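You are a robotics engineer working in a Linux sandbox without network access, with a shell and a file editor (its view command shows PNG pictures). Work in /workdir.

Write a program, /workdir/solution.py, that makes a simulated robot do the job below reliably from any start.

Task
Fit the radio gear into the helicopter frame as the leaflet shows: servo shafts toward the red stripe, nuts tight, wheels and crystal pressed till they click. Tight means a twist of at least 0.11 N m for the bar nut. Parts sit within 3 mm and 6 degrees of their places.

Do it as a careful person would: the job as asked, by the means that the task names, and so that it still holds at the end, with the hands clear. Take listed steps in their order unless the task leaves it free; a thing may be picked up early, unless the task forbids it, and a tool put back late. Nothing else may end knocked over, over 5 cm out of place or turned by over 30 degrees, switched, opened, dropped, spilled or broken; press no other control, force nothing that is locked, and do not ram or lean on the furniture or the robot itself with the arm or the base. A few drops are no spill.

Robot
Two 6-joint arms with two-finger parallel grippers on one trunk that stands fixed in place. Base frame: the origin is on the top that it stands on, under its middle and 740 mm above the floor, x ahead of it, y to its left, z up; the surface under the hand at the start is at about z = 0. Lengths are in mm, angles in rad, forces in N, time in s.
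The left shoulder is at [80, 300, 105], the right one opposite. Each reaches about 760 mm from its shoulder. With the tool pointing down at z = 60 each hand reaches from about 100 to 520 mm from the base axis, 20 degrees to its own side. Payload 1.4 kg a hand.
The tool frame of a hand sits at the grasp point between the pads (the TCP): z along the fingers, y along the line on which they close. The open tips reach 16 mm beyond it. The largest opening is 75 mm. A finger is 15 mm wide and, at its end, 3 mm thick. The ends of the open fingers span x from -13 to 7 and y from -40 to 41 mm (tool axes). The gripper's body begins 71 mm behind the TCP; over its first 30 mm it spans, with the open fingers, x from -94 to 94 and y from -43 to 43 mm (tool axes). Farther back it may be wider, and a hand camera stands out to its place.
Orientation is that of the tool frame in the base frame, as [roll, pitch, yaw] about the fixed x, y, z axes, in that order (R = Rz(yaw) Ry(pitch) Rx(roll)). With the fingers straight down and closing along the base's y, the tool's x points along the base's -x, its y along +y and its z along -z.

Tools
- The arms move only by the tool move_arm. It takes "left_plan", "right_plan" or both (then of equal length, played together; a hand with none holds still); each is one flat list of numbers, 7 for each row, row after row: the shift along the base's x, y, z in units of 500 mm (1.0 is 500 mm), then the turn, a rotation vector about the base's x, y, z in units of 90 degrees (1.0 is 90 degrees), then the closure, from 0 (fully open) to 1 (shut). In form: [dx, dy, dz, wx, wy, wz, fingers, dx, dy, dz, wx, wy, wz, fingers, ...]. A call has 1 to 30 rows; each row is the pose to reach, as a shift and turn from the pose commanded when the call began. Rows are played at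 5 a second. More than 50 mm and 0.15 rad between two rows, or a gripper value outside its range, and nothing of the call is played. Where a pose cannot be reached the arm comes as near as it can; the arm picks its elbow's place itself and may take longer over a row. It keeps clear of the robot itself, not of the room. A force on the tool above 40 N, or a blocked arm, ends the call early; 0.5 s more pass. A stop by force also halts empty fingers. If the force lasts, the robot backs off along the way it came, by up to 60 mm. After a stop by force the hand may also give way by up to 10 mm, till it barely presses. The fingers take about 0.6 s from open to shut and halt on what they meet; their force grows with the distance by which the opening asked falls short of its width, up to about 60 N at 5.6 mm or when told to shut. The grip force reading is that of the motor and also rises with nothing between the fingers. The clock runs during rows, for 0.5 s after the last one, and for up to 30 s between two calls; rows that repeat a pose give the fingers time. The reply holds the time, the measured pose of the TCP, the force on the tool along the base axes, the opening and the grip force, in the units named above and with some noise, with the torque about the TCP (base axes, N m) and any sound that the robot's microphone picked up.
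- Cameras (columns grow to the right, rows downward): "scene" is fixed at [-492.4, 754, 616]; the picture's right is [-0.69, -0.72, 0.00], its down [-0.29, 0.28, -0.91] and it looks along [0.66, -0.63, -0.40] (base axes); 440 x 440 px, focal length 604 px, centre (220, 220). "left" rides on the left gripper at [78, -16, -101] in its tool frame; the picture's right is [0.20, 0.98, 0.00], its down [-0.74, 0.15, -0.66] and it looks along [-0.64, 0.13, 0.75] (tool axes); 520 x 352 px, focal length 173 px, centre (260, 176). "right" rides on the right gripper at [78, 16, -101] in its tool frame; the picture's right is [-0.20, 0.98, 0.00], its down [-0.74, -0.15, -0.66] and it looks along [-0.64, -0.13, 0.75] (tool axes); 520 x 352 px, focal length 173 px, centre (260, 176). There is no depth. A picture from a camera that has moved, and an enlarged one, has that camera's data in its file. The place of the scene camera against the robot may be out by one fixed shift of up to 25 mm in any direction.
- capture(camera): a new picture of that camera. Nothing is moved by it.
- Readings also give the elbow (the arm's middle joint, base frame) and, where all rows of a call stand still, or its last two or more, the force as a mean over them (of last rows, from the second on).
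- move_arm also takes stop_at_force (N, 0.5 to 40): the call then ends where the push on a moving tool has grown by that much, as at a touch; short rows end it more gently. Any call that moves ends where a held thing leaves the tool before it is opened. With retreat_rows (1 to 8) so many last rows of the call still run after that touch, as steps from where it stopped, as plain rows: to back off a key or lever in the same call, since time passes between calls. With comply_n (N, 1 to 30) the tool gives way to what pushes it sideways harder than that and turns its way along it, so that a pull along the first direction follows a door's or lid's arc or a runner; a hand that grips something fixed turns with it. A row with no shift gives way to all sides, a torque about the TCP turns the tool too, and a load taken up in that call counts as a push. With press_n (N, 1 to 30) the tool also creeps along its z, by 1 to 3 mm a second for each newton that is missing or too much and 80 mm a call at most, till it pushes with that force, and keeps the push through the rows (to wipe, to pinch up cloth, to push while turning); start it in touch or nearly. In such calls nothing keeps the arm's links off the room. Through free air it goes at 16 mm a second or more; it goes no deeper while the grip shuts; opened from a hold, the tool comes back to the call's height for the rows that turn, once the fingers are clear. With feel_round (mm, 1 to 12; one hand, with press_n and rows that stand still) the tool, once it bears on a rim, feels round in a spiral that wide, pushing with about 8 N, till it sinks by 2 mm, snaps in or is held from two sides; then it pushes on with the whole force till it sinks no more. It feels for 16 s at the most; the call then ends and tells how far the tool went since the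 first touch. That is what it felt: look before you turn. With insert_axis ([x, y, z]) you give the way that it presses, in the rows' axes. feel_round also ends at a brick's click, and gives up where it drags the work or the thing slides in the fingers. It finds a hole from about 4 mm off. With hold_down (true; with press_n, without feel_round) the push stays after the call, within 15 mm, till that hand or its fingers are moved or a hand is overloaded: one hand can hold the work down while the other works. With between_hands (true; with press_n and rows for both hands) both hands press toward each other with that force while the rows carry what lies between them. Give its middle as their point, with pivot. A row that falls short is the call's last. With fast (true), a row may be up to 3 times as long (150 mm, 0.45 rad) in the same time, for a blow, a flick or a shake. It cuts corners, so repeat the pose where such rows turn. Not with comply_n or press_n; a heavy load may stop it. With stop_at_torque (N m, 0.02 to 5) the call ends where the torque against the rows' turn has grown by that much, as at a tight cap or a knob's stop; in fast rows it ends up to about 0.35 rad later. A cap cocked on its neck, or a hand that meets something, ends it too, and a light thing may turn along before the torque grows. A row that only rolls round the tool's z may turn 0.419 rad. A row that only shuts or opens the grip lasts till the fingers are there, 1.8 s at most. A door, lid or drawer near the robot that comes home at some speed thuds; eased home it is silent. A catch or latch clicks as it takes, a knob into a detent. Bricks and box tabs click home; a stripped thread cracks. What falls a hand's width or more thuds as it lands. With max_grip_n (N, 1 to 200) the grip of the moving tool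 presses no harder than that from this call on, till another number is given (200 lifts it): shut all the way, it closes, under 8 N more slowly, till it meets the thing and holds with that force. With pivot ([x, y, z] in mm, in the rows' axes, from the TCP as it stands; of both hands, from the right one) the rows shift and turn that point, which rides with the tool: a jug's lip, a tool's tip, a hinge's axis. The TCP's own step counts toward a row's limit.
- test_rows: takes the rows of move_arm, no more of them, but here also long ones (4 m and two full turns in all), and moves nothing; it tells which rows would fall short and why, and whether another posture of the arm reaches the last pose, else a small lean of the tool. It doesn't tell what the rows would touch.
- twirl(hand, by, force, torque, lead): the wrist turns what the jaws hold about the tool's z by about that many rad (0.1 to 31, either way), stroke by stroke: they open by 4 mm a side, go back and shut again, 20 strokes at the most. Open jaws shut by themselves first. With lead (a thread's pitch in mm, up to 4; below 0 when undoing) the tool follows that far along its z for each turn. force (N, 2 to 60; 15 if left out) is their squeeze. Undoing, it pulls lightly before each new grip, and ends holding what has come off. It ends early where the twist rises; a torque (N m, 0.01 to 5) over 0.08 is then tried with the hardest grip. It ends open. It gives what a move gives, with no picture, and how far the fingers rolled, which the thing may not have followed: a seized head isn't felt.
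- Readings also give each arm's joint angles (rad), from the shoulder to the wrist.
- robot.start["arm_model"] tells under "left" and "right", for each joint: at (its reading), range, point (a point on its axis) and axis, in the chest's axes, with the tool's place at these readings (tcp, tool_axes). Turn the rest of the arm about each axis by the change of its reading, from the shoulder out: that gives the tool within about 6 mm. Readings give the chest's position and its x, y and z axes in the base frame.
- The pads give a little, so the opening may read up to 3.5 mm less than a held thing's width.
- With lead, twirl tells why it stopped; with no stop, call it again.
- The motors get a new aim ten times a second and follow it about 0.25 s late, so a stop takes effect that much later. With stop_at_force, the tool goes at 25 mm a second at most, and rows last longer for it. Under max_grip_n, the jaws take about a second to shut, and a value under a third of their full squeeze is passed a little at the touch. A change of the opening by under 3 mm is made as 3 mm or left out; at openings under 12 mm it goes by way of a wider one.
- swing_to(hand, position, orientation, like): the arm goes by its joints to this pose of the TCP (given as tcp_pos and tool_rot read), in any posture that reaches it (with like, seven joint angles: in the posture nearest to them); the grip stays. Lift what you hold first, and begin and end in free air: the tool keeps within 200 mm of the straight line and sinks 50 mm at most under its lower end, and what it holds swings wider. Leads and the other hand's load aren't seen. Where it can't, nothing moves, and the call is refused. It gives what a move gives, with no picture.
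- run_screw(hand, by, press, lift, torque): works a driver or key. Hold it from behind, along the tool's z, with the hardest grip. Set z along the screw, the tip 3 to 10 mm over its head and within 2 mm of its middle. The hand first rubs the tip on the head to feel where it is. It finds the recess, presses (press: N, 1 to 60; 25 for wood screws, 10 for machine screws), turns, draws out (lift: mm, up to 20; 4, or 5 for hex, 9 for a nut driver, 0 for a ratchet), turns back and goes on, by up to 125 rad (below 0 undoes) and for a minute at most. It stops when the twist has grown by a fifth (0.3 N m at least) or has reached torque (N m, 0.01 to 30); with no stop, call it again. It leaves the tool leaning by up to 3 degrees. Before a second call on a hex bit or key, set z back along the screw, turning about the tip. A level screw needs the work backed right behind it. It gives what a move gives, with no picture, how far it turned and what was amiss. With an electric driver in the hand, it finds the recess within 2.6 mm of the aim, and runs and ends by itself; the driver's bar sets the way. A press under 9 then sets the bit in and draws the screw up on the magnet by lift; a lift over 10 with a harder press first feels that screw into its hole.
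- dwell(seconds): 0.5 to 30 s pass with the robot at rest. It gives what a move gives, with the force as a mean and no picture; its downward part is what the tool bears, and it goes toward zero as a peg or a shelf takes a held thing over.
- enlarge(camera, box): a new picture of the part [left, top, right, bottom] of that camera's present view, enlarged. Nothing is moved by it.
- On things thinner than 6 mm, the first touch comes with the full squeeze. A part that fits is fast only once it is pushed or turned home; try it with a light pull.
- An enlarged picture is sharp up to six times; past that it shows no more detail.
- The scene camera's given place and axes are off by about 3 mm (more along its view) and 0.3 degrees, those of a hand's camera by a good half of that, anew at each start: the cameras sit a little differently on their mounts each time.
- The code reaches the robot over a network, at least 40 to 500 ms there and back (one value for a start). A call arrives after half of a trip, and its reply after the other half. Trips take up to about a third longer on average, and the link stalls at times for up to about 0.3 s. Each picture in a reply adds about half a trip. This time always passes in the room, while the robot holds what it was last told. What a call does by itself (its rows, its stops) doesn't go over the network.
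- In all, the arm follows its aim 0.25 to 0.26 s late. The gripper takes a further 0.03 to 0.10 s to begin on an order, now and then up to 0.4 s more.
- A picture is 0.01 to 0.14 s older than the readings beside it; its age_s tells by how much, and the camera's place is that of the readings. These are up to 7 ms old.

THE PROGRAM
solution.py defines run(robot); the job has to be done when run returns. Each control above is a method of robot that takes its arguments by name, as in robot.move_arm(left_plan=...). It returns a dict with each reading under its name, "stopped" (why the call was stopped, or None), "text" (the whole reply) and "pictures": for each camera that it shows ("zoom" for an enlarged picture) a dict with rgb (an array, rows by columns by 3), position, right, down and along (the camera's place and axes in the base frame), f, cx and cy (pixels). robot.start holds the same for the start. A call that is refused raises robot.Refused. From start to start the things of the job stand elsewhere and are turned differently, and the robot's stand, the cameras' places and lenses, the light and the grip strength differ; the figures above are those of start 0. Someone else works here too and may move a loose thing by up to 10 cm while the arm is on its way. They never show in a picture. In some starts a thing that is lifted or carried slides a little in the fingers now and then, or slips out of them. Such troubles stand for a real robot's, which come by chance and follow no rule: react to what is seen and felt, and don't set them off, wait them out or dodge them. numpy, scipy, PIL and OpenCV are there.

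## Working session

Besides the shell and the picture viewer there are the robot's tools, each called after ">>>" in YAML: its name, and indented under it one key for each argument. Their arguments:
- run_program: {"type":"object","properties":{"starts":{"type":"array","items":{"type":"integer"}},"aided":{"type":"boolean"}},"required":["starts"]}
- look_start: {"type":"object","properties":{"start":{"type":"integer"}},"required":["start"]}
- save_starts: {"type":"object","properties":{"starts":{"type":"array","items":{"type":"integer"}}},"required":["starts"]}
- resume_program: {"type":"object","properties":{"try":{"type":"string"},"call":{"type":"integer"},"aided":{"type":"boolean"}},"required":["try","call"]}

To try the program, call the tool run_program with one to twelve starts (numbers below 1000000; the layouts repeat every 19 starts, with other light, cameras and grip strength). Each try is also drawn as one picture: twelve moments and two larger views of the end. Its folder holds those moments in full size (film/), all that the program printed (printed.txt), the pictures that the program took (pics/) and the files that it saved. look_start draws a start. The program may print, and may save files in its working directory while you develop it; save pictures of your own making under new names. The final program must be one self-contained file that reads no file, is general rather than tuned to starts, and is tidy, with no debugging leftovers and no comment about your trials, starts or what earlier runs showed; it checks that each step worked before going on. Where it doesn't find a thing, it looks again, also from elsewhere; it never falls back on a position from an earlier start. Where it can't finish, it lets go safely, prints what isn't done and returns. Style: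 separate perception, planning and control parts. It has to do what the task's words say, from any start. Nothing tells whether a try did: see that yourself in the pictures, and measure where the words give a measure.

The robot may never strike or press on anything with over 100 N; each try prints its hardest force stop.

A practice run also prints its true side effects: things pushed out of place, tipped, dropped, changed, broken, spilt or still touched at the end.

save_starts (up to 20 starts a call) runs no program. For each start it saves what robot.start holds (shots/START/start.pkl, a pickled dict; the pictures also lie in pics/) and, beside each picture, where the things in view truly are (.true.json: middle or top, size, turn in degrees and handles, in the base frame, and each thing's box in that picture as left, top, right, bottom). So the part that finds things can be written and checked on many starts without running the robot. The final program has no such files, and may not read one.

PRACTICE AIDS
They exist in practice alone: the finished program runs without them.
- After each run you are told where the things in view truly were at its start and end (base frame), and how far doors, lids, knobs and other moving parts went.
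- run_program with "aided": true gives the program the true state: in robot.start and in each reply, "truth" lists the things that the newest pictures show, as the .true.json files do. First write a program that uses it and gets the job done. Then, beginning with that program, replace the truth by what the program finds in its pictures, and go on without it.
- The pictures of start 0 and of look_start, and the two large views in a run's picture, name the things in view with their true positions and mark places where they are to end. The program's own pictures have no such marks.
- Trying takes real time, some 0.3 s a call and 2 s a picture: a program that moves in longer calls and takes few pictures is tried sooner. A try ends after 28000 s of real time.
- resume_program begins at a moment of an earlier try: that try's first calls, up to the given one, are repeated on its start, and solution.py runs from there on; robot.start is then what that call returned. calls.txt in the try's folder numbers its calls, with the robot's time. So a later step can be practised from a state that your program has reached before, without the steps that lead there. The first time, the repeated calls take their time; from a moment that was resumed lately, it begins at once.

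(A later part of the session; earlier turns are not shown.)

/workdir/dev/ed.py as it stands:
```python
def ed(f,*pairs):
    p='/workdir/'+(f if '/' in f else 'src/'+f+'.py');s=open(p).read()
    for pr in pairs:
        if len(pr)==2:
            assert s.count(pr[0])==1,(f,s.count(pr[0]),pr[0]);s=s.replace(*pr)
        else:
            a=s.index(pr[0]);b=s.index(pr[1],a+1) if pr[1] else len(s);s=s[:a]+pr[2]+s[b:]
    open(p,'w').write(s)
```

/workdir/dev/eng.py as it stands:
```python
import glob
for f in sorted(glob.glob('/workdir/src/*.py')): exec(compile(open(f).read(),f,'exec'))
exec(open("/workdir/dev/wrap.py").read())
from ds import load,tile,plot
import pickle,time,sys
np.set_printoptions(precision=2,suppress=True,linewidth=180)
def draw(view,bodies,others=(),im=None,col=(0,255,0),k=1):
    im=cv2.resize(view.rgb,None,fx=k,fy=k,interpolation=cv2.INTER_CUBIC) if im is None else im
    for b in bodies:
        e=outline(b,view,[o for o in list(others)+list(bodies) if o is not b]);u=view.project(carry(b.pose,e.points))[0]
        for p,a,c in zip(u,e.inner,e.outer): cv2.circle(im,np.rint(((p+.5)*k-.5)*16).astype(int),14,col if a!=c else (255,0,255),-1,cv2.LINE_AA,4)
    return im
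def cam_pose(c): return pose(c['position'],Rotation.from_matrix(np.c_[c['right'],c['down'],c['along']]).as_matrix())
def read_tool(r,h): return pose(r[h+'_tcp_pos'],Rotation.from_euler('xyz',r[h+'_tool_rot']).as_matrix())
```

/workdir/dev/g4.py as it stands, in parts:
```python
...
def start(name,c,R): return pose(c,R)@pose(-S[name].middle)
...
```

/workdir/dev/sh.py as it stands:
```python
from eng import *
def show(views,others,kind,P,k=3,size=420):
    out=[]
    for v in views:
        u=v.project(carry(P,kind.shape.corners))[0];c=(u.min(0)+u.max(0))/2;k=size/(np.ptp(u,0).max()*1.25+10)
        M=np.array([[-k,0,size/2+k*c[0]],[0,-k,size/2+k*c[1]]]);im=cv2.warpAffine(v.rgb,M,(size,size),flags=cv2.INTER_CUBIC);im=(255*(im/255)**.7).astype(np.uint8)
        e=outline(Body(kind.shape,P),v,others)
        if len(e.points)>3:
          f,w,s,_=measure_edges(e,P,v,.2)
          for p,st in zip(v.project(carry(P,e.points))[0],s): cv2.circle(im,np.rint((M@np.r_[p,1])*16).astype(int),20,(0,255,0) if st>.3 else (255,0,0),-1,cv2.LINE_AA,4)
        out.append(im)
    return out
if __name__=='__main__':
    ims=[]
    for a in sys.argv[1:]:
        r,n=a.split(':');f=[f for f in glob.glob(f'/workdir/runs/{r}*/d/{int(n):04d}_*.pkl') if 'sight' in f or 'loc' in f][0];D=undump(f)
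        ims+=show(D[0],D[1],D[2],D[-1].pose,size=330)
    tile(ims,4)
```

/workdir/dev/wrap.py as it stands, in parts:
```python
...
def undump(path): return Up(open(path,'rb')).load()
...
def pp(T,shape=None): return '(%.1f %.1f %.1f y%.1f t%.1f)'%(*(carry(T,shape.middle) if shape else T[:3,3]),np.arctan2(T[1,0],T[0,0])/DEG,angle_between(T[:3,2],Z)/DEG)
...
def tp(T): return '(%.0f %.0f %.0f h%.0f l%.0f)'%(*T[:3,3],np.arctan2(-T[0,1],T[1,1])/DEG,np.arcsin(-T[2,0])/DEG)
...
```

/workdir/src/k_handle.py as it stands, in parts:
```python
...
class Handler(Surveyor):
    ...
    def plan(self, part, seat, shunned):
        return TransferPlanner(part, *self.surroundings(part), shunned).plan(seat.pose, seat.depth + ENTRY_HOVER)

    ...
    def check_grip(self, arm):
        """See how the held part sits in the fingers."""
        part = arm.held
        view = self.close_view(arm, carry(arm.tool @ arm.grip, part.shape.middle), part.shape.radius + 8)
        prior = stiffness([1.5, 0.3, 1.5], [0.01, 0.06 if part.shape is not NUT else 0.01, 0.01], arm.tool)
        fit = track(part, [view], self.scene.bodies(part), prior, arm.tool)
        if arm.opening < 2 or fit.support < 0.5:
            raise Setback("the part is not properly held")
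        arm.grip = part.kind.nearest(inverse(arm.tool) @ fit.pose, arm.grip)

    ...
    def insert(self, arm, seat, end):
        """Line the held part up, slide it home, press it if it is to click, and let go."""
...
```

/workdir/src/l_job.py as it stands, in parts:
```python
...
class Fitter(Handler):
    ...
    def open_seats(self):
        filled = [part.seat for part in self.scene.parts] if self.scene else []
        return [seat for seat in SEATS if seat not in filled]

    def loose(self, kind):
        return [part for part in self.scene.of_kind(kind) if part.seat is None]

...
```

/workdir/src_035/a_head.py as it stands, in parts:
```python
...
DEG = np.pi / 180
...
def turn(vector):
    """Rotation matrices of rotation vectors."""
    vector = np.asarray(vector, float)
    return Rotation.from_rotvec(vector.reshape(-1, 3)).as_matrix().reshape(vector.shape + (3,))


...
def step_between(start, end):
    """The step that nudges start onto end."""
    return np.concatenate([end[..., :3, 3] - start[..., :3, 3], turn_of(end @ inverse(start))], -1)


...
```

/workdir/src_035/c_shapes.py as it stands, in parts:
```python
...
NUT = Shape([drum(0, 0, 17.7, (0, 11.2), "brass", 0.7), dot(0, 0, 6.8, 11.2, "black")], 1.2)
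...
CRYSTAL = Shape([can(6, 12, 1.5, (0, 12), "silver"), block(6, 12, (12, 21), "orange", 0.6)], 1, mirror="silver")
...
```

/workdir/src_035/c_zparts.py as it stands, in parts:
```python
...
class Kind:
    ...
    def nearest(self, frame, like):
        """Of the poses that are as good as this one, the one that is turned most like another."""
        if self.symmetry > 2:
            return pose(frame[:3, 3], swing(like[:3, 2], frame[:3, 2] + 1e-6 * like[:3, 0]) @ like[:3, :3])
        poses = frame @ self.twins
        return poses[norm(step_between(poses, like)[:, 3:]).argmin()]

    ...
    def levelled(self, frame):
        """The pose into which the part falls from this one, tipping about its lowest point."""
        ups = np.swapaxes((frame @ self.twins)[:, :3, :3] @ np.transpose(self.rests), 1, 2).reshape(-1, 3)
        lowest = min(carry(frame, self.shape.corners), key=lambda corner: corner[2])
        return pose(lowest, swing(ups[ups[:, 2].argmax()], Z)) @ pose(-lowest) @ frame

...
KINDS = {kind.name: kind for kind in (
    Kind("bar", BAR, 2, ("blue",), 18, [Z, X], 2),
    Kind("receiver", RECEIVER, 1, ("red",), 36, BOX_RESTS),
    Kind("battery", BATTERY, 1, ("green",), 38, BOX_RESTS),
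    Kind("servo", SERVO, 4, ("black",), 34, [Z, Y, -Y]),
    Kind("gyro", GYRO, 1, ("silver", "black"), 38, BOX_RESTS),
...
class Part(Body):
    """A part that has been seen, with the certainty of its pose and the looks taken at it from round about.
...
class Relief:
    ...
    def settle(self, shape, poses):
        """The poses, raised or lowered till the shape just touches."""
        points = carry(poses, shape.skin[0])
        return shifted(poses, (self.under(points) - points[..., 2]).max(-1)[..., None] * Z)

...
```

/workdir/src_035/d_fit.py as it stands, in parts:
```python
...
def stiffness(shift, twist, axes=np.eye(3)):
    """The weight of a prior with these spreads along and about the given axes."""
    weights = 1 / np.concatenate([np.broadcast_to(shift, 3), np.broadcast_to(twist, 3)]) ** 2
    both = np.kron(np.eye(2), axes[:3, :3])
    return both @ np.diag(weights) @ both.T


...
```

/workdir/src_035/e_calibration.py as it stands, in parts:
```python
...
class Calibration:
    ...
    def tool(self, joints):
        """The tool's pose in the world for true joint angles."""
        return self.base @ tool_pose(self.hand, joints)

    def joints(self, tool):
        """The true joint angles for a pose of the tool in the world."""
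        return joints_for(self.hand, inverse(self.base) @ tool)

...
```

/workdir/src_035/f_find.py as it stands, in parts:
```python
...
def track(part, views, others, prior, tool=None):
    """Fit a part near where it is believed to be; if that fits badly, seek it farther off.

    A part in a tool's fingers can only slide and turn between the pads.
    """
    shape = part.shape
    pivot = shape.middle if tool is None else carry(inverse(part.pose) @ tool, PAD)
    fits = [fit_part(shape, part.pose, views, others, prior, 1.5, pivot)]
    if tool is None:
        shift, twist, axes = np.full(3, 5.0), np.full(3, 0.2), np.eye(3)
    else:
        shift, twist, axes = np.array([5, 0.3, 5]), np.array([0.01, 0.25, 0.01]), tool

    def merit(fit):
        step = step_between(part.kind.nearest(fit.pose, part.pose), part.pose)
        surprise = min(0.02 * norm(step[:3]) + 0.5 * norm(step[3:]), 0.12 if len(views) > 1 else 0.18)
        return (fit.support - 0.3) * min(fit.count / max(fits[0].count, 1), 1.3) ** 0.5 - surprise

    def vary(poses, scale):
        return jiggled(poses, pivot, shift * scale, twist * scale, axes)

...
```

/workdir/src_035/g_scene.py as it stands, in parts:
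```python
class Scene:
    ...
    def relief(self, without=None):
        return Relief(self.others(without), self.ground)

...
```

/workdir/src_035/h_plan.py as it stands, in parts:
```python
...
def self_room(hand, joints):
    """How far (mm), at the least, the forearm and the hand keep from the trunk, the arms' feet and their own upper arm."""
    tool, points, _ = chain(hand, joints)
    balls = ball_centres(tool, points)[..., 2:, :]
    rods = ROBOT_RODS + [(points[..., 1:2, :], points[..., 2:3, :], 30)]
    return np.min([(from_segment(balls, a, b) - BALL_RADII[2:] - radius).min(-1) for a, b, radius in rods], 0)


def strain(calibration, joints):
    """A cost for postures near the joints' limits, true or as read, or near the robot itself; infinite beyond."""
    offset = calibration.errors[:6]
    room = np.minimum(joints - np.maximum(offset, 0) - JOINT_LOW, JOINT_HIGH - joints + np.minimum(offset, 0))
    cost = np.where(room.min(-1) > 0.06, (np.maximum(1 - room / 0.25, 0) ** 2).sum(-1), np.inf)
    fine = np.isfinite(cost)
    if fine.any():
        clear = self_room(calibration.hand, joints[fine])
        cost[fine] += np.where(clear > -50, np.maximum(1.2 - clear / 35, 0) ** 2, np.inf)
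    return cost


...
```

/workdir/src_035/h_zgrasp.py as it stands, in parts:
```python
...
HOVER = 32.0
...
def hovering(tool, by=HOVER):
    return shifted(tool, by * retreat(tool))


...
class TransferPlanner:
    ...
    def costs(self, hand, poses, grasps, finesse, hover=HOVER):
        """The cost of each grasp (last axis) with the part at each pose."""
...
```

View /workdir/pics/a.png

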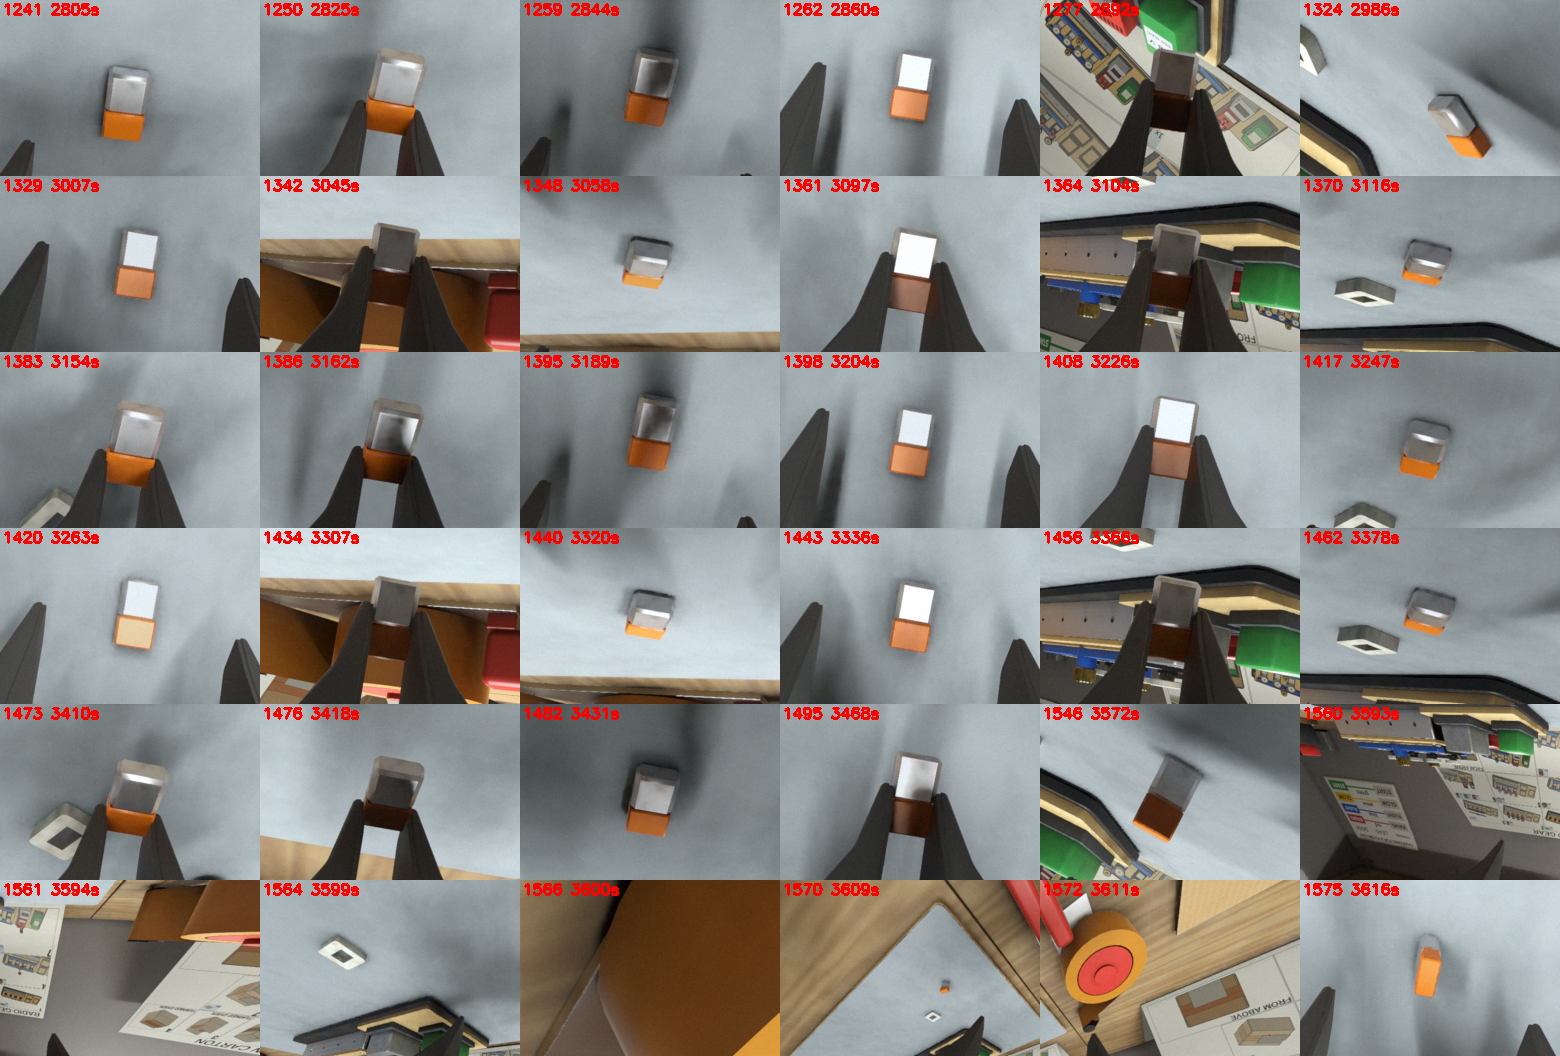

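```bash
cd /workdir && sed -n 1,251p src/h_zgrasp.py; cat dev/w16.py | head -40
```

```text
# ======================================================================================
# Planning: grasps and regrasps
# ======================================================================================

# Points of the pad (tool x, z) that may meet the part, with their costs: the middle, or a corner.
PINCHES = (((0, 11), 0.0), ((4, 13), 0.7), ((-4, 13), 0.7))
LEANS = np.arange(72) * 5 * DEG
HOVER = 32.0
REGRASP_COST = 2.5
UNKNOWN_WAY_COST = 25.0


def box_holds(shape):
    """Holds for a box: across each pair of faces, at the middle or near any edge."""
    size, holds = shape.high - shape.low, []
    for axis in np.eye(3):
        points = [shape.middle + way * (size / 2 - 6) for way in BOX_RESTS if not way @ axis]
        holds.append((axis, size @ axis, [(point, 0.005 * size @ axis) for point in points]))
    return holds


# For each kind: closing axis, width there, and contact points with costs.
HOLDS = {
    "servo": [(Y, 20, [((0, 0, 30.5), 0), ((0, 0, 33), 0.25), ((0, 0, 22), 0.1)]),
              (X, 54.3, [((0, y, 27.2), 0.05 * abs(y)) for y in (4, -4, 7, -7)]),
              (X, 40, [((0, y, z), 0.5) for y in (7, -7) for z in (5, 16)]),
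              (Z, 36, [((-10, y, 18), 0.7) for y in (7, -7)])],
    "bar": [(X, 16, [((0, 0, 8), 0), ((0, 0, 11), 0.2)]), (Y, 16, [((0, 0, 12.5), 0.5), ((0, 0, 14.5), 0.8)]),
            (Z, 16, [((0, 0, 8), 0.4)]), (X, 12, [((0, y, 5), 1.5 + abs(y) / 50) for y in (-68, -38, 38, 68)]),
            (Z, 7, [((0, y, 3.5), 1.5 + abs(y) / 50) for y in (-68, -38, 38, 68)])],
    "nut": [(Y, 17.7, [((0, 0, 6), 0), ((0, 0, 8), 0.2)]), (Z, 11.2, [((3, 0, 5.6), 0.6)])],
    "wheel": [(Y, 23, [((0, 0, 6), 0), ((0, 0, 7.5), 0.3), ((0, 0, 4.5), 0.5)])],
    "crystal": [(Y, 12, [((0, 0, 17), 0), ((1, 0, 16.5), 0.2), ((-1, 0, 16.5), 0.2)]), (X, 6, [((0, 0, 17), 0.1)]),
                (Y, 12, [((x, 0, 4), 1.5) for x in (-1, 1)]),
                (Z, 21, [((x, y, 10.5), 1.5) for x in (-1, 1) for y in (-3, 3)])],
    "receiver": box_holds(RECEIVER), "gyro": box_holds(GYRO), "battery": box_holds(BATTERY)}


@dataclass(eq=False)
class Grasp:
    """The tool's pose in a part's axes, with the point of contact and the width there."""
    tool: np.ndarray
    contact: np.ndarray
    width: float
    cost: float

    def closed_on(self, grip):
        """A part's pose in the tool's axes once the fingers have squared and centred it."""
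        squared = swing(grip[:3, :3] @ self.tool[:3, 1], Y) @ grip[:3, :3]
        return pose(carry(grip, self.contact) * [1, 0, 1], squared) @ pose(-self.contact)


def fouls(points, width):
    """Whether the hand, shutting to a width, would meet one of these points (tool axes) on the way."""
    x, y, z = points.T
    swept = (z < 18) & (x < 8.5) & (x > np.interp(-z, -FINGER[:, 0], FINGER[:, 2]) - 4)
    return (swept & (np.abs(y) > width / 2 + 1)).any() or HAND_BODY.distances(points).min() < 4


@lru_cache
def grasps_of(kind):
    grasps, surface = [], np.vstack([kind.shape.skin[0], kind.shape.edges[:, :3]])
    for axis, width, contacts in HOLDS[kind.name]:
        for closing in [axis] if kind.symmetry > 1 and not axis[2] else [axis, -axis]:
            down = -X if axis[2] else -Z
            axes = turn(LEANS[:, None] * closing) @ np.c_[np.cross(closing, down), closing, down]
            for (contact, cost), ((x, z), extra) in itertools.product(contacts, PINCHES[:1 if kind.rests is BOX_RESTS else 3]):
                grasps += [Grasp(tool, np.array(contact, float), width, cost + extra)
                           for tool in pose(contact, axes) @ pose([-x, 0, -z])
                           if not fouls(carry(inverse(tool), surface), width)]
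    return np.array(grasps)


def retreat(tool):
    """The way out of a grasp: upward, but never along the line on which the fingers close."""
    closing = tool[..., :3, 1]
    return unit(Z - closing * closing[..., 2:])


def hovering(tool, by=HOVER):
    return shifted(tool, by * retreat(tool))


@dataclass
class Transfer:
    """One carry: the hand, its grasp, the part's pose before and after, and whether that is its seat."""
    hand: str
    grasp: Grasp
    start: np.ndarray
    end: np.ndarray
    final: bool
    cost: float


class TransferPlanner:
    """Finds the next carry that brings a part toward its seat, by way of a regrasp if need be."""
    SPOTS = [(x, y) for x in (-105, -140, -175, -207, -270) for y in range(-260, 261, 20)]

    def __init__(self, part, calibrations, spaces, shunned=()):
        self.part, self.kind, self.calibrations, self.spaces = part, part.kind, calibrations, spaces
        self.relief = spaces["right"].relief
        self.shunned = shunned

    def costs(self, hand, poses, grasps, finesse, hover=HOVER):
        """The cost of each grasp (last axis) with the part at each pose."""
        tools = poses @ np.array([grasp.tool for grasp in grasps]).reshape(-1, 4, 4)
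        calibration = self.calibrations[hand]
        lean = angle_between(tools[..., :3, 2], -Z)
        slant = np.abs(tools[..., 2, 1])
        grazing = np.maximum(-tools[..., 2, 0] - 0.42, 0) / 0.25
        cost = (0.1 + 0.4 * finesse) * (lean / 0.5) ** 2 + 6 * slant ** 2 + (finesse >= 1) * finesse * grazing ** 2
        cost[(lean > (62 if finesse < 1 else 47) * DEG) | (slant > 0.55)] = np.inf
        for by in (0, hover):
            fine = np.isfinite(cost)
            if fine.any():
                joints = calibration.joints(hovering(tools[fine], by))
                cost[fine] += strain(calibration, joints) + finesse * np.fmax((1.35 - joints[:, 2]) / 0.4, 0) ** 2
        widths = np.array([grasp.width for grasp in grasps])
        for width in set(widths):
            fine = np.isfinite(cost) & (widths == width)
            if fine.any():
                cost[fine] += np.concatenate([self.spaces[hand].crowding(some, width + 8)
                                              for some in np.array_split(tools[fine], fine.sum() // 500 + 1)])
        return cost

    def plan(self, seat, hover, holder=None, grip=None):
        """The best carry, or None; holder is the hand that has the part in this grip already."""
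        grasps = grasps_of(self.kind) if holder is None else np.append(grasps_of(self.kind), grip)
        own = np.array([grasp.cost for grasp in grasps])
        starts, seats = self.part.pose @ self.kind.twins, seat @ self.kind.twins
        if holder is None:
            pick = {hand: self.costs(hand, starts[:, None], grasps, 0.2) + own + self.dislike(hand, starts, grasps)
                    for hand in HANDS}
        else:
            pick = {hand: np.where((grasps == grip) & (hand == holder), 0, np.inf)[None] for hand in HANDS}
        put = {hand: self.costs(hand, seats[:, None], grasps, 1.0 + self.kind.clicks, hover) for hand in HANDS}
        ends = {hand: seats[put[hand].argmin(0)] for hand in HANDS}
        onward = {hand: put[hand].min(0) + own for hand in HANDS}

        def cheapest(costs, poses, final):
            hand = min(HANDS, key=lambda hand: (pick[hand] + costs[hand]).min())
            total = pick[hand] + costs[hand]
            twin, k = np.unravel_index(total.argmin(), total.shape)
            return Transfer(hand, grasps[k], starts[twin], poses[hand][k], final, total.min())

        best = cheapest(onward, ends, True)
        if min(c.min() for c in pick.values()) + min(c.min() for c in onward.values()) + REGRASP_COST < best.cost:
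            best = min(best, cheapest(*self.detours(grasps, own, onward), False), key=lambda transfer: transfer.cost)
        return best if np.isfinite(best.cost) else None

    def dislike(self, hand, starts, grasps):
        """A cost for grasps like those that have failed."""
        tools = starts[:, None] @ np.array([grasp.tool for grasp in grasps])
        return sum(np.where((np.abs(tools - failed) < [0.2, 0.2, 0.2, 20]).all((-1, -2)), cost, 0)
                   for failed_hand, failed, cost in self.shunned if failed_hand == hand)

    def free_spots(self):
        """A few level places, apart from one another, with much room round them."""
        radius = self.kind.shape.radius
        spots = np.c_[self.SPOTS, np.zeros(len(self.SPOTS))]
        spots[:, 2] = self.relief.under(spots)
        radii = np.arange(2, 110, 6)
        rings = radii[:, None, None] * carry(pose(rotation=turn(np.arange(40)[:, None] * np.pi / 20 * Z)), X)
        heights = np.maximum(self.relief.heights, self.spaces["right"].clutter)
        rise = heights[self.relief.cells(spots[:, None, None] + rings)] - spots[:, 2, None, None]
        blocked = np.where(radii < min(radius + 12, 36), np.abs(rise).max(2), rise.max(2)) > 1
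        room = np.where(blocked.any(1), radii[blocked.argmax(1)], radii[-1]) * (spots[:, 2] <= MAT_TOP + 1)
        away = np.min([norm(spots - carry(c.base, shoulder(hand))) for hand, c in self.calibrations.items()], 0)
        chosen = []
        for k in np.argsort(np.abs(away - 380) / 8 - np.minimum(room, radius + 50) - 2 * spots[:, 2]):
            if room[k] > min(radius, 40) + 8 and all(norm(spots[k] - spot) > 65 for spot in chosen):
                chosen.append(spots[k])
        return chosen[:8]

    def stations(self):
        """Poses in which the part can be set down: upright, as it lies, or on a side if it is upside down."""
        kind, up_now = self.kind, self.part.pose[2, :3] @ self.kind.twins[:, :3, :3]
        as_it_lies = max(kind.rests, key=lambda up: (up_now @ up).max())
        rests = [up for up in kind.rests if up[2] == 1 or up is as_it_lies or as_it_lies[2] < 0 and up[2] == 0]
        poses = np.array([pose(spot, turn(yaw * DEG * Z) @ upright(up)) @ pose(-kind.shape.middle)
                          for spot in self.free_spots() for up in rests
                          for yaw in range(0, 180 if up[2] == 1 and kind.symmetry > 1 else 360, 30)]).reshape(-1, 4, 4)
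        poses = self.relief.settle(kind.shape, poses)
        below = self.spaces["right"].roomy[self.relief.cells(carry(poses, kind.shape.skin[0]))]
        return poses[np.ptp(below, 1) < 1]

    def anywhere(self, hand, grip, opening):
        """A pose on a free spot for a part that is held anyhow, as nearly upright as it is; or None."""
        shape, grasp = self.kind.shape, Grasp(inverse(grip), None, opening, 0.0)
        level = self.kind.levelled(self.part.pose)[:3, :3]
        poses = np.array([pose(spot, turn(yaw * Z) @ level) @ pose(-shape.middle)
                          for spot in self.free_spots() for yaw in np.arange(12) * np.pi / 6]).reshape(-1, 4, 4)
        for height in (0, 4, 10) if len(poses) else ():
            raised = shifted(self.relief.settle(shape, poses), height * Z)
            cost = self.costs(hand, raised[:, None], [grasp], 0.2)[:, 0] + raised[:, 2, 3] / 2
            if np.isfinite(cost.min()):
                return raised[cost.argmin()]
        return None

    def detours(self, grasps, own, onward):
        """For each hand and grasp: the cost of going on by way of stations, and where to let go first."""
        stations = self.stations()
        twins = self.kind.twins[::max(1, self.kind.symmetry // 2)]
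        take, leave = np.full((2, len(HANDS), len(stations) + 1, len(grasps)), np.inf)
        ends = np.zeros(leave.shape + (4, 4), np.float32)
        for k, station in enumerate(stations):
            releases, tilt_cost = self.releases(station @ twins, grasps)
            for h, hand in enumerate(HANDS):
                cost = self.costs(hand, releases, grasps, 0.2)
                take[h, k] = cost[0].min(0) + own
                cost = (cost + tilt_cost).reshape(-1, len(grasps))
                leave[h, k] = cost.min(0) + REGRASP_COST + norm(station[:3, 3] - self.part.middle) / 500
                ends[h, k] = releases.reshape(-1, len(grasps), 4, 4)[cost.argmin(0), np.arange(len(grasps))]
        direct, detour = np.array([onward[hand] for hand in HANDS])[:, None], leave + np.inf
        for _ in range(4):
            remaining = (take + np.minimum(direct, detour.min(1, keepdims=True))).min((0, 2))
            detour = leave + np.minimum(remaining, UNKNOWN_WAY_COST)[:, None]
        first = np.take_along_axis(ends, detour.argmin(1)[:, None, :, None, None], 1)[:, 0].astype(float)
        return dict(zip(HANDS, detour.min(1))), dict(zip(HANDS, first))

    def releases(self, poses, grasps):
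        """For each tilt, pose and grasp: the part tipped about the closing line, so little that it falls back."""
        shape, middle = self.kind.shape, pose(self.kind.shape.middle)
        corners, weight = carry(poses, shape.corners), carry(poses, shape.skin[0].mean(0))
        floor = corners[..., 2].min()
        feet = np.where(corners[..., 2:] < floor + 1, corners - weight[:, None], 0)
        shares = np.array([0, 0.5, -0.5, 1, -1] if poses[0, 2, 2] - self.part.pose[2, 2] > 0.5 else [0])[:, None, None]
        closing = np.array([grasp.tool[:3, 1] for grasp in grasps])
        falling = np.sign(shares)[..., None] * np.cross(closing @ np.swapaxes(poses[:, :3, :3], 1, 2), Z)
        toppling = np.arctan2((falling @ np.swapaxes(feet, 1, 2)).max(-1), weight[0, 2] - floor)
        tilts = shares * np.minimum(0.6 * toppling, 0.65)
        tipped = (poses @ middle)[:, None] @ pose(rotation=turn(tilts[..., None] * closing)) @ inverse(middle)
        lowest = (tipped[..., 2, :3] @ shape.corners.T).min(-1) + tipped[..., 2, 3]
        return shifted(tipped, (floor - lowest)[..., None] * Z), 1.5 * shares ** 2


def stances(calibrations, spaces, point, pinch, opening, least_lean=0):
    """A hand, and the longest clockwise run of its poses that keep a point of the tool on a point."""
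    headings = turn(np.arange(0, -720, -6)[:, None] * DEG * Z)
    options = []
    for hand, lean in itertools.product(HANDS, range(least_lean, 41, 5)):
        tools = pose(point, headings @ turn(-lean * DEG * Y) @ DOWN) @ pose(-pinch)
        fine = spaces[hand].crowding(tools, opening) < 3
        for rise in (0, 12):
            joints = calibrations[hand].joints(shifted(tools, rise * Z))
            fine &= (strain(calibrations[hand], joints) < 0.3) & (joints[:, 2] > 0.8)
        run = max(np.split(np.arange(len(fine)), np.flatnonzero(~fine)), key=len)[1:]
        options.append((min(6 * len(run), 160) - 2 * lean - 100 * (len(run) < 8), hand, tools[run[:30]]))
    return max(options, key=lambda option: option[0])[1:]


from w15 import *
for n,name,at in ((235,'bar',(-231,189)),(245,'bar',(-230,76))):
    S,p=last('033',n,name,at);sh=[]
    for _ in range(11):
        r=S.plan(p,S.open_seats()[0],sh)
        print(n,r and (r.hand[0],r.final,round(float(r.cost),1),r.grasp.width,r.grasp.contact.tolist(),tp(r.start@r.grasp.tool),[round(self_room(r.hand,S.arms[r.hand].calibration.joints(hovering(r.start@r.grasp.tool,b)))) for b in (0,32)]))
        if not r: break
        sh.append((r.hand,r.start@r.grasp.tool,np.inf))
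S,p=last('033',241,'crystal',(-105,147))
for d in (0,1.5,3):
    p.pose=shifted(p.pose,d*(X-Y)/2);r=S.plan(p,S.open_seats()[0],[]);print(pp(p.pose,CRYSTAL),r and (r.cost,r.grasp.width,r.grasp.contact))
```

```bash
cd /workdir/dev && cat > y3.py <<'E'
exec(open('eng.py').read())
def before_crystal(d):
    for f in sorted(glob.glob(d+'/d/*state*'))[::-1]:
        S=undump(f)
        if len(S.open_seats())==1 and S.loose(KINDS['crystal']): return S
        if len(S.open_seats())>1: return
def chain_of(S,most=7):
    p=S.loose(KINDS['crystal'])[0];sh=[];out=[pp(p.pose,CRYSTAL)]
    for _ in range(most):
        r=S.plan(p,S.open_seats()[0],sh)
        if not r: out.append('none');break
        q=S.arms[r.hand].calibration.joints(np.array([hovering(r.end@r.grasp.tool,b) for b in (0,32)]))
        out.append('%s %.1f w%d %s>%s room %d'%(r.hand[0],r.cost,r.grasp.width,tp(r.start@r.grasp.tool).split()[-1][:-1],tp(r.end@r.grasp.tool),self_room(r.hand,q).min()))
        if r.final: break
        sh.append((r.hand,r.start@r.grasp.tool,1.));p.pose=S.scene.relief(p).settle(p.shape,p.kind.levelled(r.end))
    return out
if __name__=='__main__':
    for d in sorted(sum((glob.glob('../runs/'+a) for a in sys.argv[1:]),[])):
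        S=before_crystal(d)
        if S: t=time.time();print(d[-12:],*chain_of(S),'%.0fs'%(time.time()-t),sep=' | ',flush=True)
E
timeout 560 python3 y3.py '034_*' 2>&1 | grep -v "^plan\|^\[" | cut -c1-420
```

```text
034_start247 | (-5.5 169.1 15.4 y-18.0 t87.7) | l 5.0 w12 l48>(-152 20 36 h180 l-40) room 31 | l 0.1 w12 l10>(27 64 71 h-0 l10) room 88 | 11s
034_start249 | (-97.7 64.9 15.4 y123.4 t87.7) | l 7.9 w12 l2>(-184 55 29 h-150 l2) room 72 | l 4.4 w12 l-38>(-175 73 34 h-90 l50) room 43 | l 0.3 w6 l-5>(29 65 71 h90 l-5) room 88 | 21s
034_start251 | (-86.0 147.6 15.4 y2.0 t87.7) | l 5.1 w12 l48>(-186 54 36 h-150 l-40) room 34 | l 0.3 w6 l-5>(29 65 71 h90 l-5) room 88 | 10s
034_start254 | (-92.2 143.4 15.4 y-172.0 t87.7) | l 8.1 w12 l2>(-184 75 29 h-150 l2) room 61 | l 4.5 w12 l-38>(-186 74 34 h30 l50) room 37 | l 0.3 w6 l-5>(29 65 71 h90 l-5) room 88 | 22s
034_start255 | (-82.2 94.2 15.4 y-50.5 t87.7) | l 4.8 w12 l48>(-186 54 36 h-150 l-40) room 42 | l 0.3 w6 l-5>(29 65 71 h90 l-5) room 88 | 11s
034_start257 | (-118.8 107.4 15.4 y87.0 t87.7) | l 4.6 w12 l-33>(-151 206 33 h-30 l55) room 72 | l 0.1 w12 l10>(27 64 71 h-0 l10) room 88 | 10s
034_start258 | (-79.9 -18.9 15.4 y23.3 t87.7) | l 4.6 w12 l-33>(-153 -40 33 h-0 l55) room 48 | l 0.2 w6 l-0>(29 64 72 h90 l-0) room 88 | 11s
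034_start260 | (-103.9 153.1 15.4 y-28.5 t87.7) | l 5.7 w12 l-33>(-152 207 33 h-30 l55) room 72 | l 0.1 w12 l10>(27 64 71 h-0 l10) room 88 | 10s
034_start261 | (65.5 191.7 15.4 y-6.9 t87.7) | l 5.2 w12 l48>(-186 54 36 h-150 l-40) room 50 | l 0.4 w6 l-10>(29 66 71 h90 l-10) room 88 | 11s
034_start262 | (-105.6 -178.6 15.4 y-55.3 t87.7) | r 5.0 w12 l-33>(-153 -120 33 h-0 l55) room 52 | l 0.6 w12 l20>(25 64 71 h-0 l20) room 88 | 10s
034_start264 | (-97.7 -50.0 15.4 y150.0 t87.7) | l 8.0 w12 l12>(-144 -47 29 h-120 l12) room 75 | l 4.6 w12 l-33>(-150 -46 34 h30 l50) room 32 | l 0.0 w12 l5>(28 64 71 h-0 l5) room 88 | 22s
034_start265 | (-89.9 89.2 15.4 y-27.0 t87.7) | l 5.0 w12 l48>(-186 74 36 h-150 l-40) room 38 | l 0.4 w6 l-10>(29 66 71 h90 l-10) room 88 | 11s
```

```bash
cd /workdir && for s in 254 249 264; do echo == $s; grep -n "plan crystal\|grip crystal" runs/034_start$s/log.txt | cut -d: -f2- | cut -c1-230; done; grep -c "plan crystal" runs/03[34]*/log.txt | cut -c6-17,26- | tr '\n' ' '; grep -n -A8 "def difference" src/c_zparts.py
```

```text
== 254
[1219 2165s c169] plan crystal ('left', False, np.float64(8.1), [0.0, 0.0, 17.0], 12, '(-82 145 29 h8 l2)', '(-184 75 29 h-150 l2)', '(-165.9 85.2 15.0 y-150.0 t87.7)')
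[1228 2192s c181] plan crystal ('left', False, np.float64(8.1), [0.0, 0.0, 17.0], 12, '(-80 144 29 h8 l2)', '(-184 75 29 h-150 l2)', '(-165.9 85.2 15.0 y-150.0 t87.7)')
[1237 2219s c181] grip crystal w 11.0 [-1.2  0.   1.  -0.4  0.1 -0.6]
[1240 2227s c182] grip crystal w 11.0 [ 0.2 -0.  -0.3  0.   0.8 -0.3]
[1246 2236s c192] plan crystal ('left', False, np.float64(4.59), [0.0, 0.0, 17.0], 12, '(-185 77 28 h-151 l-38)', '(-186 74 34 h30 l50)', '(-175.0 80.0 12.0 y30.0 t0.0)')
[1259 2268s c193] grip crystal w 11.2 [ 0.9 -0.1 -1.1 -0.5  0.2  0.3]
[1263 2277s c193] grip crystal w 11.2 [  0.1   0.1   0.3  -0.6 -15.5   0.3]
[1269 2286s c205] plan crystal ('left', False, np.float64(6.28), [0.0, 0.0, 17.0], 12, '(-160 90 29 h30 l-23)', '(-185 74 33 h30 l56)', '(-176.5 79.1 12.5 y30.0 t9.4)')
[1279 2317s c206] grip crystal w 11.3 [ 1.9 -0.2 -2.2 -0.7  3.9  0.8]
[1282 2322s c206] grip crystal w 11.3 [-1.6  0.3  1.7 -0.4 -3.8 -0.1]
[1288 2331s c218] plan crystal ('left', False, np.float64(7.74), [0.0, 0.0, 17.0], 12, '(-157 93 29 h28 l2)', '(-184 75 29 h-150 l2)', '(-165.9 85.2 15.0 y-150.0 t87.7)')
[1297 2355s c218] grip crystal w 11.0 [-1.4  0.1  1.9 -0.1 -1.3 -0.6]
[1300 2363s c219] grip crystal w 11.0 [ 0.2  0.2 -0.4 -0.3  0.6 -0.5]
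[1306 2373s c230] plan crystal ('left', False, np.float64(4.64), [1.0, 0.0, 16.5], 12, '(-188 76 28 h28 l53)', '(-169 90 37 h60 l-35)', '(-175.0 80.0 12.0 y60.0 t0.0)')
[1316 2402s c230] grip crystal w 11.0 [ 0.4 -0.2 -0.4 -0.1  3.4  0.1]
[1319 2407s c230] grip crystal w 11.0 [-0.8  0.1  0.5 -0.2 -1.2  0.2]
[1325 2416s c231] plan crystal ('left', True, np.float64(0.28), [0.0, 0.0, 17.0], 6, '(-174 82 40 h-30 l-5)', '(28 65 71 h90 l-5)', '(28.5 64.3 43.5 y-179.9 t0.0)')
[1334 2431s c231] grip crystal w 5.4 [-0.4 -0.1 -1.1  0.2 -1.5  0.8]
[1337 2438s c232] grip crystal w 5.4 [ 1.1 -0.1 -1.7 -0.7 -0.2 -0.5]
== 249
[1232 2243s c234] plan crystal ('left', False, np.float64(7.86), [0.0, 0.0, 17.0], 12, '(-92 57 29 h-57 l2)', '(-184 55 29 h-150 l2)', '(-165.9 65.2 15.0 y-150.0 t87.7)')
[1248 2284s c246] plan crystal ('left', False, np.float64(8.11), [0.0, 0.0, 17.0], 12, '(-93 60 29 h-55 l17)', '(-140 206 29 h90 l17)', '(-140.0 189.5 15.0 y90.0 t87.7)')
[1256 2302s c257] plan crystal ('left', False, np.float64(8.14), [0.0, 0.0, 17.0], 12, '(-93 61 29 h-56 l17)', '(-140 206 29 h90 l17)', '(-140.0 189.5 15.0 y90.0 t87.7)')
[1265 2329s c258] grip crystal w 10.9 [-0.7 -0.1 -0.7 -0.3  4.8 -0.2]
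[1268 2336s c258] grip crystal w 10.9 [ 0.  -0.  -0.  -0.2  0.1 -0.1]
[1274 2345s c269] plan crystal ('left', False, np.float64(4.36), [0.0, 0.0, 17.0], 12, '(-140 211 29 h89 l-38)', '(-146 211 34 h-60 l50)', '(-140.0 200.0 12.0 y-60.0 t0.0)')
[1283 2369s c269] grip crystal w 11.4 [-0.4 -0.2 -1.   0.4  5.4 -0.6]
[1287 2379s c269] grip crystal w 11.2 [ -0.2   0.4   0.6   0.1 -18.2   0.3]
[1287 2379s c269] plan crystal ('left', True, np.float64(2.56), [-4.24409306877129, -0.3171373551051989, 15.915271329499197], 11.2, '(-146 208 65 h-60 l37)', '(17 64 70 h-0 l37)', '(28.4 64.7 45.5 y-0.3 t0.0)')
[1290 2384s c270] grip crystal w 11.2 [-0.1 -0.2  0.2  0.5 -0.5 -0.6]
== 264
[1196 2296s c216] plan crystal ('left', False, np.float64(7.98), [0.0, 0.0, 17.0], 12, '(-91 -54 29 h-30 l12)', '(-144 -47 29 h-120 l12)', '(-134.8 -30.9 15.0 y-120.0 t87.7)')
[1210 2338s c216] grip crystal w 11.0 [-0.6 -0.1 -0.5 -0.4  5.3 -0.7]
[1210 2338s c227] plan crystal ('left', False, np.float64(7.3), [-6.485640333599067, 0.01063854267102747, 20.83087714087257], 11.0, '(-91 -54 64 h-33 l18)', '(-143 -46 33 h-121 l18)', '(-134.8 -30.9 15.0 y-120.0 t87.7)')
[1213 2355s c227] grip crystal w 11.0 [ 0.3 -0.1 -0.5 -0.2  0.5  0.1]
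[1219 2365s c238] plan crystal ('left', False, np.float64(4.62), [0.0, 0.0, 17.0], 12, '(-145 -49 29 h-121 l-33)', '(-150 -46 34 h30 l50)', '(-140.7 -40.4 12.2 y30.0 t4.7)')
[1232 2400s c239] grip crystal w 11.4 [ 0.9 -0.  -1.2  0.2  5.2 -0.7]
[1235 2408s c239] grip crystal w 11.4 [-0.1 -0.1  0.2 -0.   0.2  0.2]
[1241 2417s c240] plan crystal ('left', True, np.float64(0.03), [0.0, 0.0, 17.0], 12, '(-143 -40 40 h31 l5)', '(28 65 71 h-0 l5)', '(28.5 64.5 43.5 y-0.0 t0.0)')
[1250 2432s c240] grip crystal w 11.0 [ 0.5 -0.1 -2.5 -0.2 -3.9 -0. ]
[1253 2436s c240] grip crystal w 11.0 [-0.1  0.   0.2 -0.1  0.   0.2]
033_start229:2 033_start230:0 033_start231:3 033_start233:9 033_start234:5 033_start235:0 033_start237:4 033_start240:2 033_start241:16 033_start244:3 033_start245:0 033_start246:0 034_start247:2 034_start249:5 034_start251:2 034_start254:7 034_start255:2 034_start257:3 034_start258:2 034_start260:3 034_start261:4 034_start262:3 034_start264:4 034_start265:2 35:    def difference(self, a, b):
36-        """How far (mm) the part's surface moves between two poses."""
37-        middle = pose(self.shape.middle)
38-        step = step_between(self.nearest(a, b) @ middle, b @ middle)
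39-        return norm(step[:3]) + norm(step[3:]) * self.shape.radius
40-
41-
42-BOX_RESTS = [Z, Y, -Y, X, -X, -Z]
43-KINDS = {kind.name: kind for kind in (
```

```bash
cd /workdir && ./lg2 034:249 1283 1325 | cut -c1-150; cd dev; python3 sh.py 034_start249:1283 034_start249:1287 034_start249:1290 034_start254:1259 034_start254:1263 034_start254:1282 | tail -8
```

```text
1283 track crystal 1 (-142.9 189.6 48.8 y-103.6 t93.1) 0.74 86 moved 2.28
1283 grip crystal w 11.4 [-0.4 -0.2 -1. 0.4 5.4 -0.6]
1287 track crystal 1 (-138.2 195.6 40.2 y-61.2 t18.0) 0.75 96 moved 4.74
1287 grip crystal w 11.2 [ -0.2 0.4 0.6 0.1 -18.2 0.3]
1287 plan crystal ('left', True, (2.56), [-4.24409306877129, -0.3171373551051989, 15.915271329499197], 11.2, '(-146 208 65 h-60 l37)', '(17 64 70 h-0 
1290 track crystal 1 (27.4 65.0 63.3 y-0.1 t0.9) 0.71 96 moved 0.49
1290 grip crystal w 11.2 [-0.1 -0.2 0.2 0.5 -0.5 -0.6]
1294 track crystal 2 (28.3 65.7 63.6 y0.0 t1.3) 0.52 232 moved 1.45
1298 track crystal 2 (25.4 61.6 52.6 y-0.6 t13.4) 0.62 204 moved 4.79
1302 track crystal 2 (29.9 64.2 50.2 y0.3 t0.6) 0.65 178 moved 0.58
1302 creep [-1.28 0.32 0.06]
1307 track crystal 2 (28.8 64.0 49.0 y0.0 t1.2) 0.64 176 moved 0.22
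1307 creep [-0.37 0.59 0.03]
1312 track crystal 2 (28.2 64.3 48.5 y-0.0 t0.5) 0.67 174 moved 0.42
1316 track crystal 2 (27.8 63.1 52.0 y-0.5 t0.4) 0.64 187 moved 0.35
1320 track crystal 2 (28.3 63.9 51.3 y-0.5 t0.7) 0.67 186 moved 0.37
1320 creep [0.46 0.52 0.1 ]
1325 track crystal 2 (29.3 63.6 52.4 y-0.5 t0.8) 0.65 191 moved 0.26
1325 creep [-0.42 0.74 0.13]
```

View /workdir/pics/a.png

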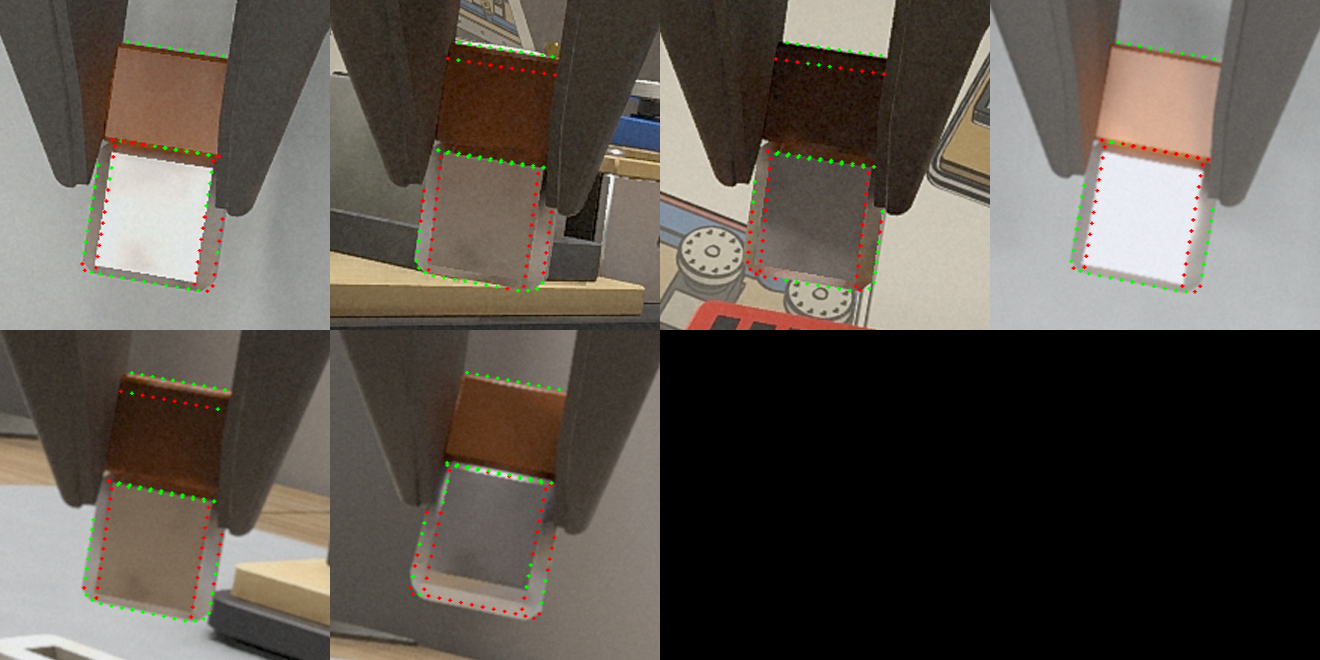

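```bash
cd /workdir && grep -n -A8 "best = max(fits, key=merit)" src/f_find.py | cut -c1-150; python3 - <<'E'
import glob,re,collections,numpy as np
R=collections.defaultdict(list)
for f in sorted(glob.glob('runs/03[234]*/log.txt')):
    for l in open(f):
        m=re.match(r'\[(\d+) .*?\] grip (\w+) w \S+ \[(.*)\]',l)
        if m: R[m[2]].append((f[5:17]+':'+m[1],np.array(m[3].split(),float)))
for k,v in R.items():
    a=np.array([x[1][4] for x in v]);print(k,len(a),'sd %.1f'%a.std(),[(n[:3]+n[9:],x[4]) for n,x in v if abs(x[4])>7].__repr__().replace('np.float64',''))
E
cat dev/sh.py | cut -c1-200 | head -20
```

```text
205:    best = max(fits, key=merit)
206-    return replace(best, pose=right_way_round(shape, best.pose, views))
207-
208-
209-@dataclass
210-class Sighting:
211-    """A part's pose as the views give it, and how well its edges and colours agree."""
212-    pose: np.ndarray
213-    support: float
servo 488 sd 0.8 []
bar 215 sd 2.5 [('033230:530', (-16.3)), ('033230:533', (14.9)), ('033230:584', (9.3)), ('033230:607', (-8.2)), ('033241:336', (-7.5)), ('034260:375', (-8.6))]
nut 109 sd 0.9 []
wheel 232 sd 1.5 []
receiver 51 sd 0.4 []
gyro 56 sd 1.1 []
battery 66 sd 0.5 []
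crystal 136 sd 4.5 [('032205:1446', (-16.7)), ('033233:1268', (-14.0)), ('033234:1262', (-19.1)), ('033234:1265', (21.4)), ('033244:1258', (-7.2)), ('034249:1287', (-18.2)), ('034254:1263', (-15.5)), ('034255:1272', (7.1)), ('034261:1131', (7.7))]
from eng import *
def show(views,others,kind,P,k=3,size=420):
    out=[]
    for v in views:
        u=v.project(carry(P,kind.shape.corners))[0];c=(u.min(0)+u.max(0))/2;k=size/(np.ptp(u,0).max()*1.25+10)
        M=np.array([[-k,0,size/2+k*c[0]],[0,-k,size/2+k*c[1]]]);im=cv2.warpAffine(v.rgb,M,(size,size),flags=cv2.INTER_CUBIC);im=(255*(im/255)**.7).astype(np.uint8)
        e=outline(Body(kind.shape,P),v,others)
        if len(e.points)>3:
          f,w,s,_=measure_edges(e,P,v,.2)
          for p,st in zip(v.project(carry(P,e.points))[0],s): cv2.circle(im,np.rint((M@np.r_[p,1])*16).astype(int),20,(0,255,0) if st>.3 else (255,0,0),-1,cv2.LINE_AA,4)
        out.append(im)
    return out
if __name__=='__main__':
    ims=[]
    for a in sys.argv[1:]:
        r,n=a.split(':');f=[f for f in glob.glob(f'/workdir/runs/{r}*/d/{int(n):04d}_*.pkl') if 'sight' in f or 'loc' in f][0];D=undump(f)
        ims+=show(D[0],D[1],D[2],D[-1].pose,size=330)
    tile(ims,4)
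```

```bash
cd /workdir && grep -o "dump('sight_'.*" dev/wrap.py && python3 - <<'E'
import sys;sys.path.insert(0,'dev')
from ed import ed
ed('f_find',('''    A part in a tool's fingers can only slide and turn between the pads.
''','''    A part in a tool's fingers can only slide and turn between the pads; it takes two views to see the crystal turn.
'''),('''        shift, twist, axes = np.array([5, 0.3, 5]), np.array([0.01, 0.25, 0.01]), tool
''','''        swivel = 0.06 if shape is CRYSTAL and len(views) < 2 else 0.25
        shift, twist, axes = np.array([5, 0.3, 5]), np.array([0.01, swivel, 0.01]), tool
'''))
ed('k_handle',('''        prior = stiffness([1.5, 0.3, 1.5], [0.01, 0.06 if part.shape is not NUT else 0.01, 0.01], arm.tool)
''','''        swivel = {"nut": 0.01, "crystal": 0.025}.get(part.kind.name, 0.06)
        prior = stiffness([1.5, 0.3, 1.5], [0.01, swivel, 0.01], arm.tool)
'''))
ed('h_plan',('def strain(calibration, joints):','def strain(calibration, joints, least_room=-50):'),('clear > -50','clear > least_room'))
ed('h_zgrasp',('finesse, hover=HOVER):','finesse, hover=HOVER, **limits):'),('strain(calibration, joints) + finesse','strain(calibration, joints, **limits) + finesse'),
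('[grasp], 0.2)[:, 0]','[grasp], 0.2, least_room=STATION_ROOM)[:, 0]'),('self.costs(hand, releases, grasps, 0.2)','self.costs(hand, releases, grasps, 0.2, least_room=STATION_ROOM)'),
('UNKNOWN_WAY_COST = 25.0\n','UNKNOWN_WAY_COST = 25.0\nSTATION_ROOM = 20.0  # mm that a hand keeps from the robot itself where it is free to choose the place\n'))
E
cd dev; cat > y4.py <<'E'
exec(open('eng.py').read())
from types import SimpleNamespace as NS
out=[]
for f in sorted(glob.glob('../runs/03[34]*/d/*sight_crystal*')):
    D=undump(f);views,others,kind,P=D[:4];old=D[-1];tool=D[-2]
    if len(views)>1 or tool is None: continue
    part=Part(CRYSTAL,P,KINDS['crystal'])
    r=track(part,views,others,stiffness([1.5,.3,1.5],[.01,.025,.01],tool),tool)
    g=lambda x:(step_between(P,part.kind.nearest(x.pose,P))[3:]@tool[:3,1]/DEG,x.support)
    out.append((*g(old),*g(r)))
    if abs(out[-1][0])>6 or abs(out[-1][2])>6 or r.support<.6: print(f[8:27],np.array(out[-1]))
out=np.array(out);print(len(out),out.mean(0),out.std(0))
E
timeout 550 python3 y4.py | grep -v track
```

```text
dump('sight_'+part.kind.name,(views,others,part.kind,(part.pose,prior,tool),r))Traceback (most recent call last):
  File "/workdir/dev/y4.py", line 8, in <module>
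    r=track(part,views,others,stiffness([1.5,.3,1.5],[.01,.025,.01],tool),tool)
                              ~~~~~~~~~^^^^^^^^^^^^^^^^^^^^^^^^^^^^^^^^^^
  File "/workdir/src/d_fit.py", line 228, in stiffness
    both = np.kron(np.eye(2), axes[:3, :3])
                              ~~~~^^^^^^^^
TypeError: tuple indices must be integers or slices, not tuple
```

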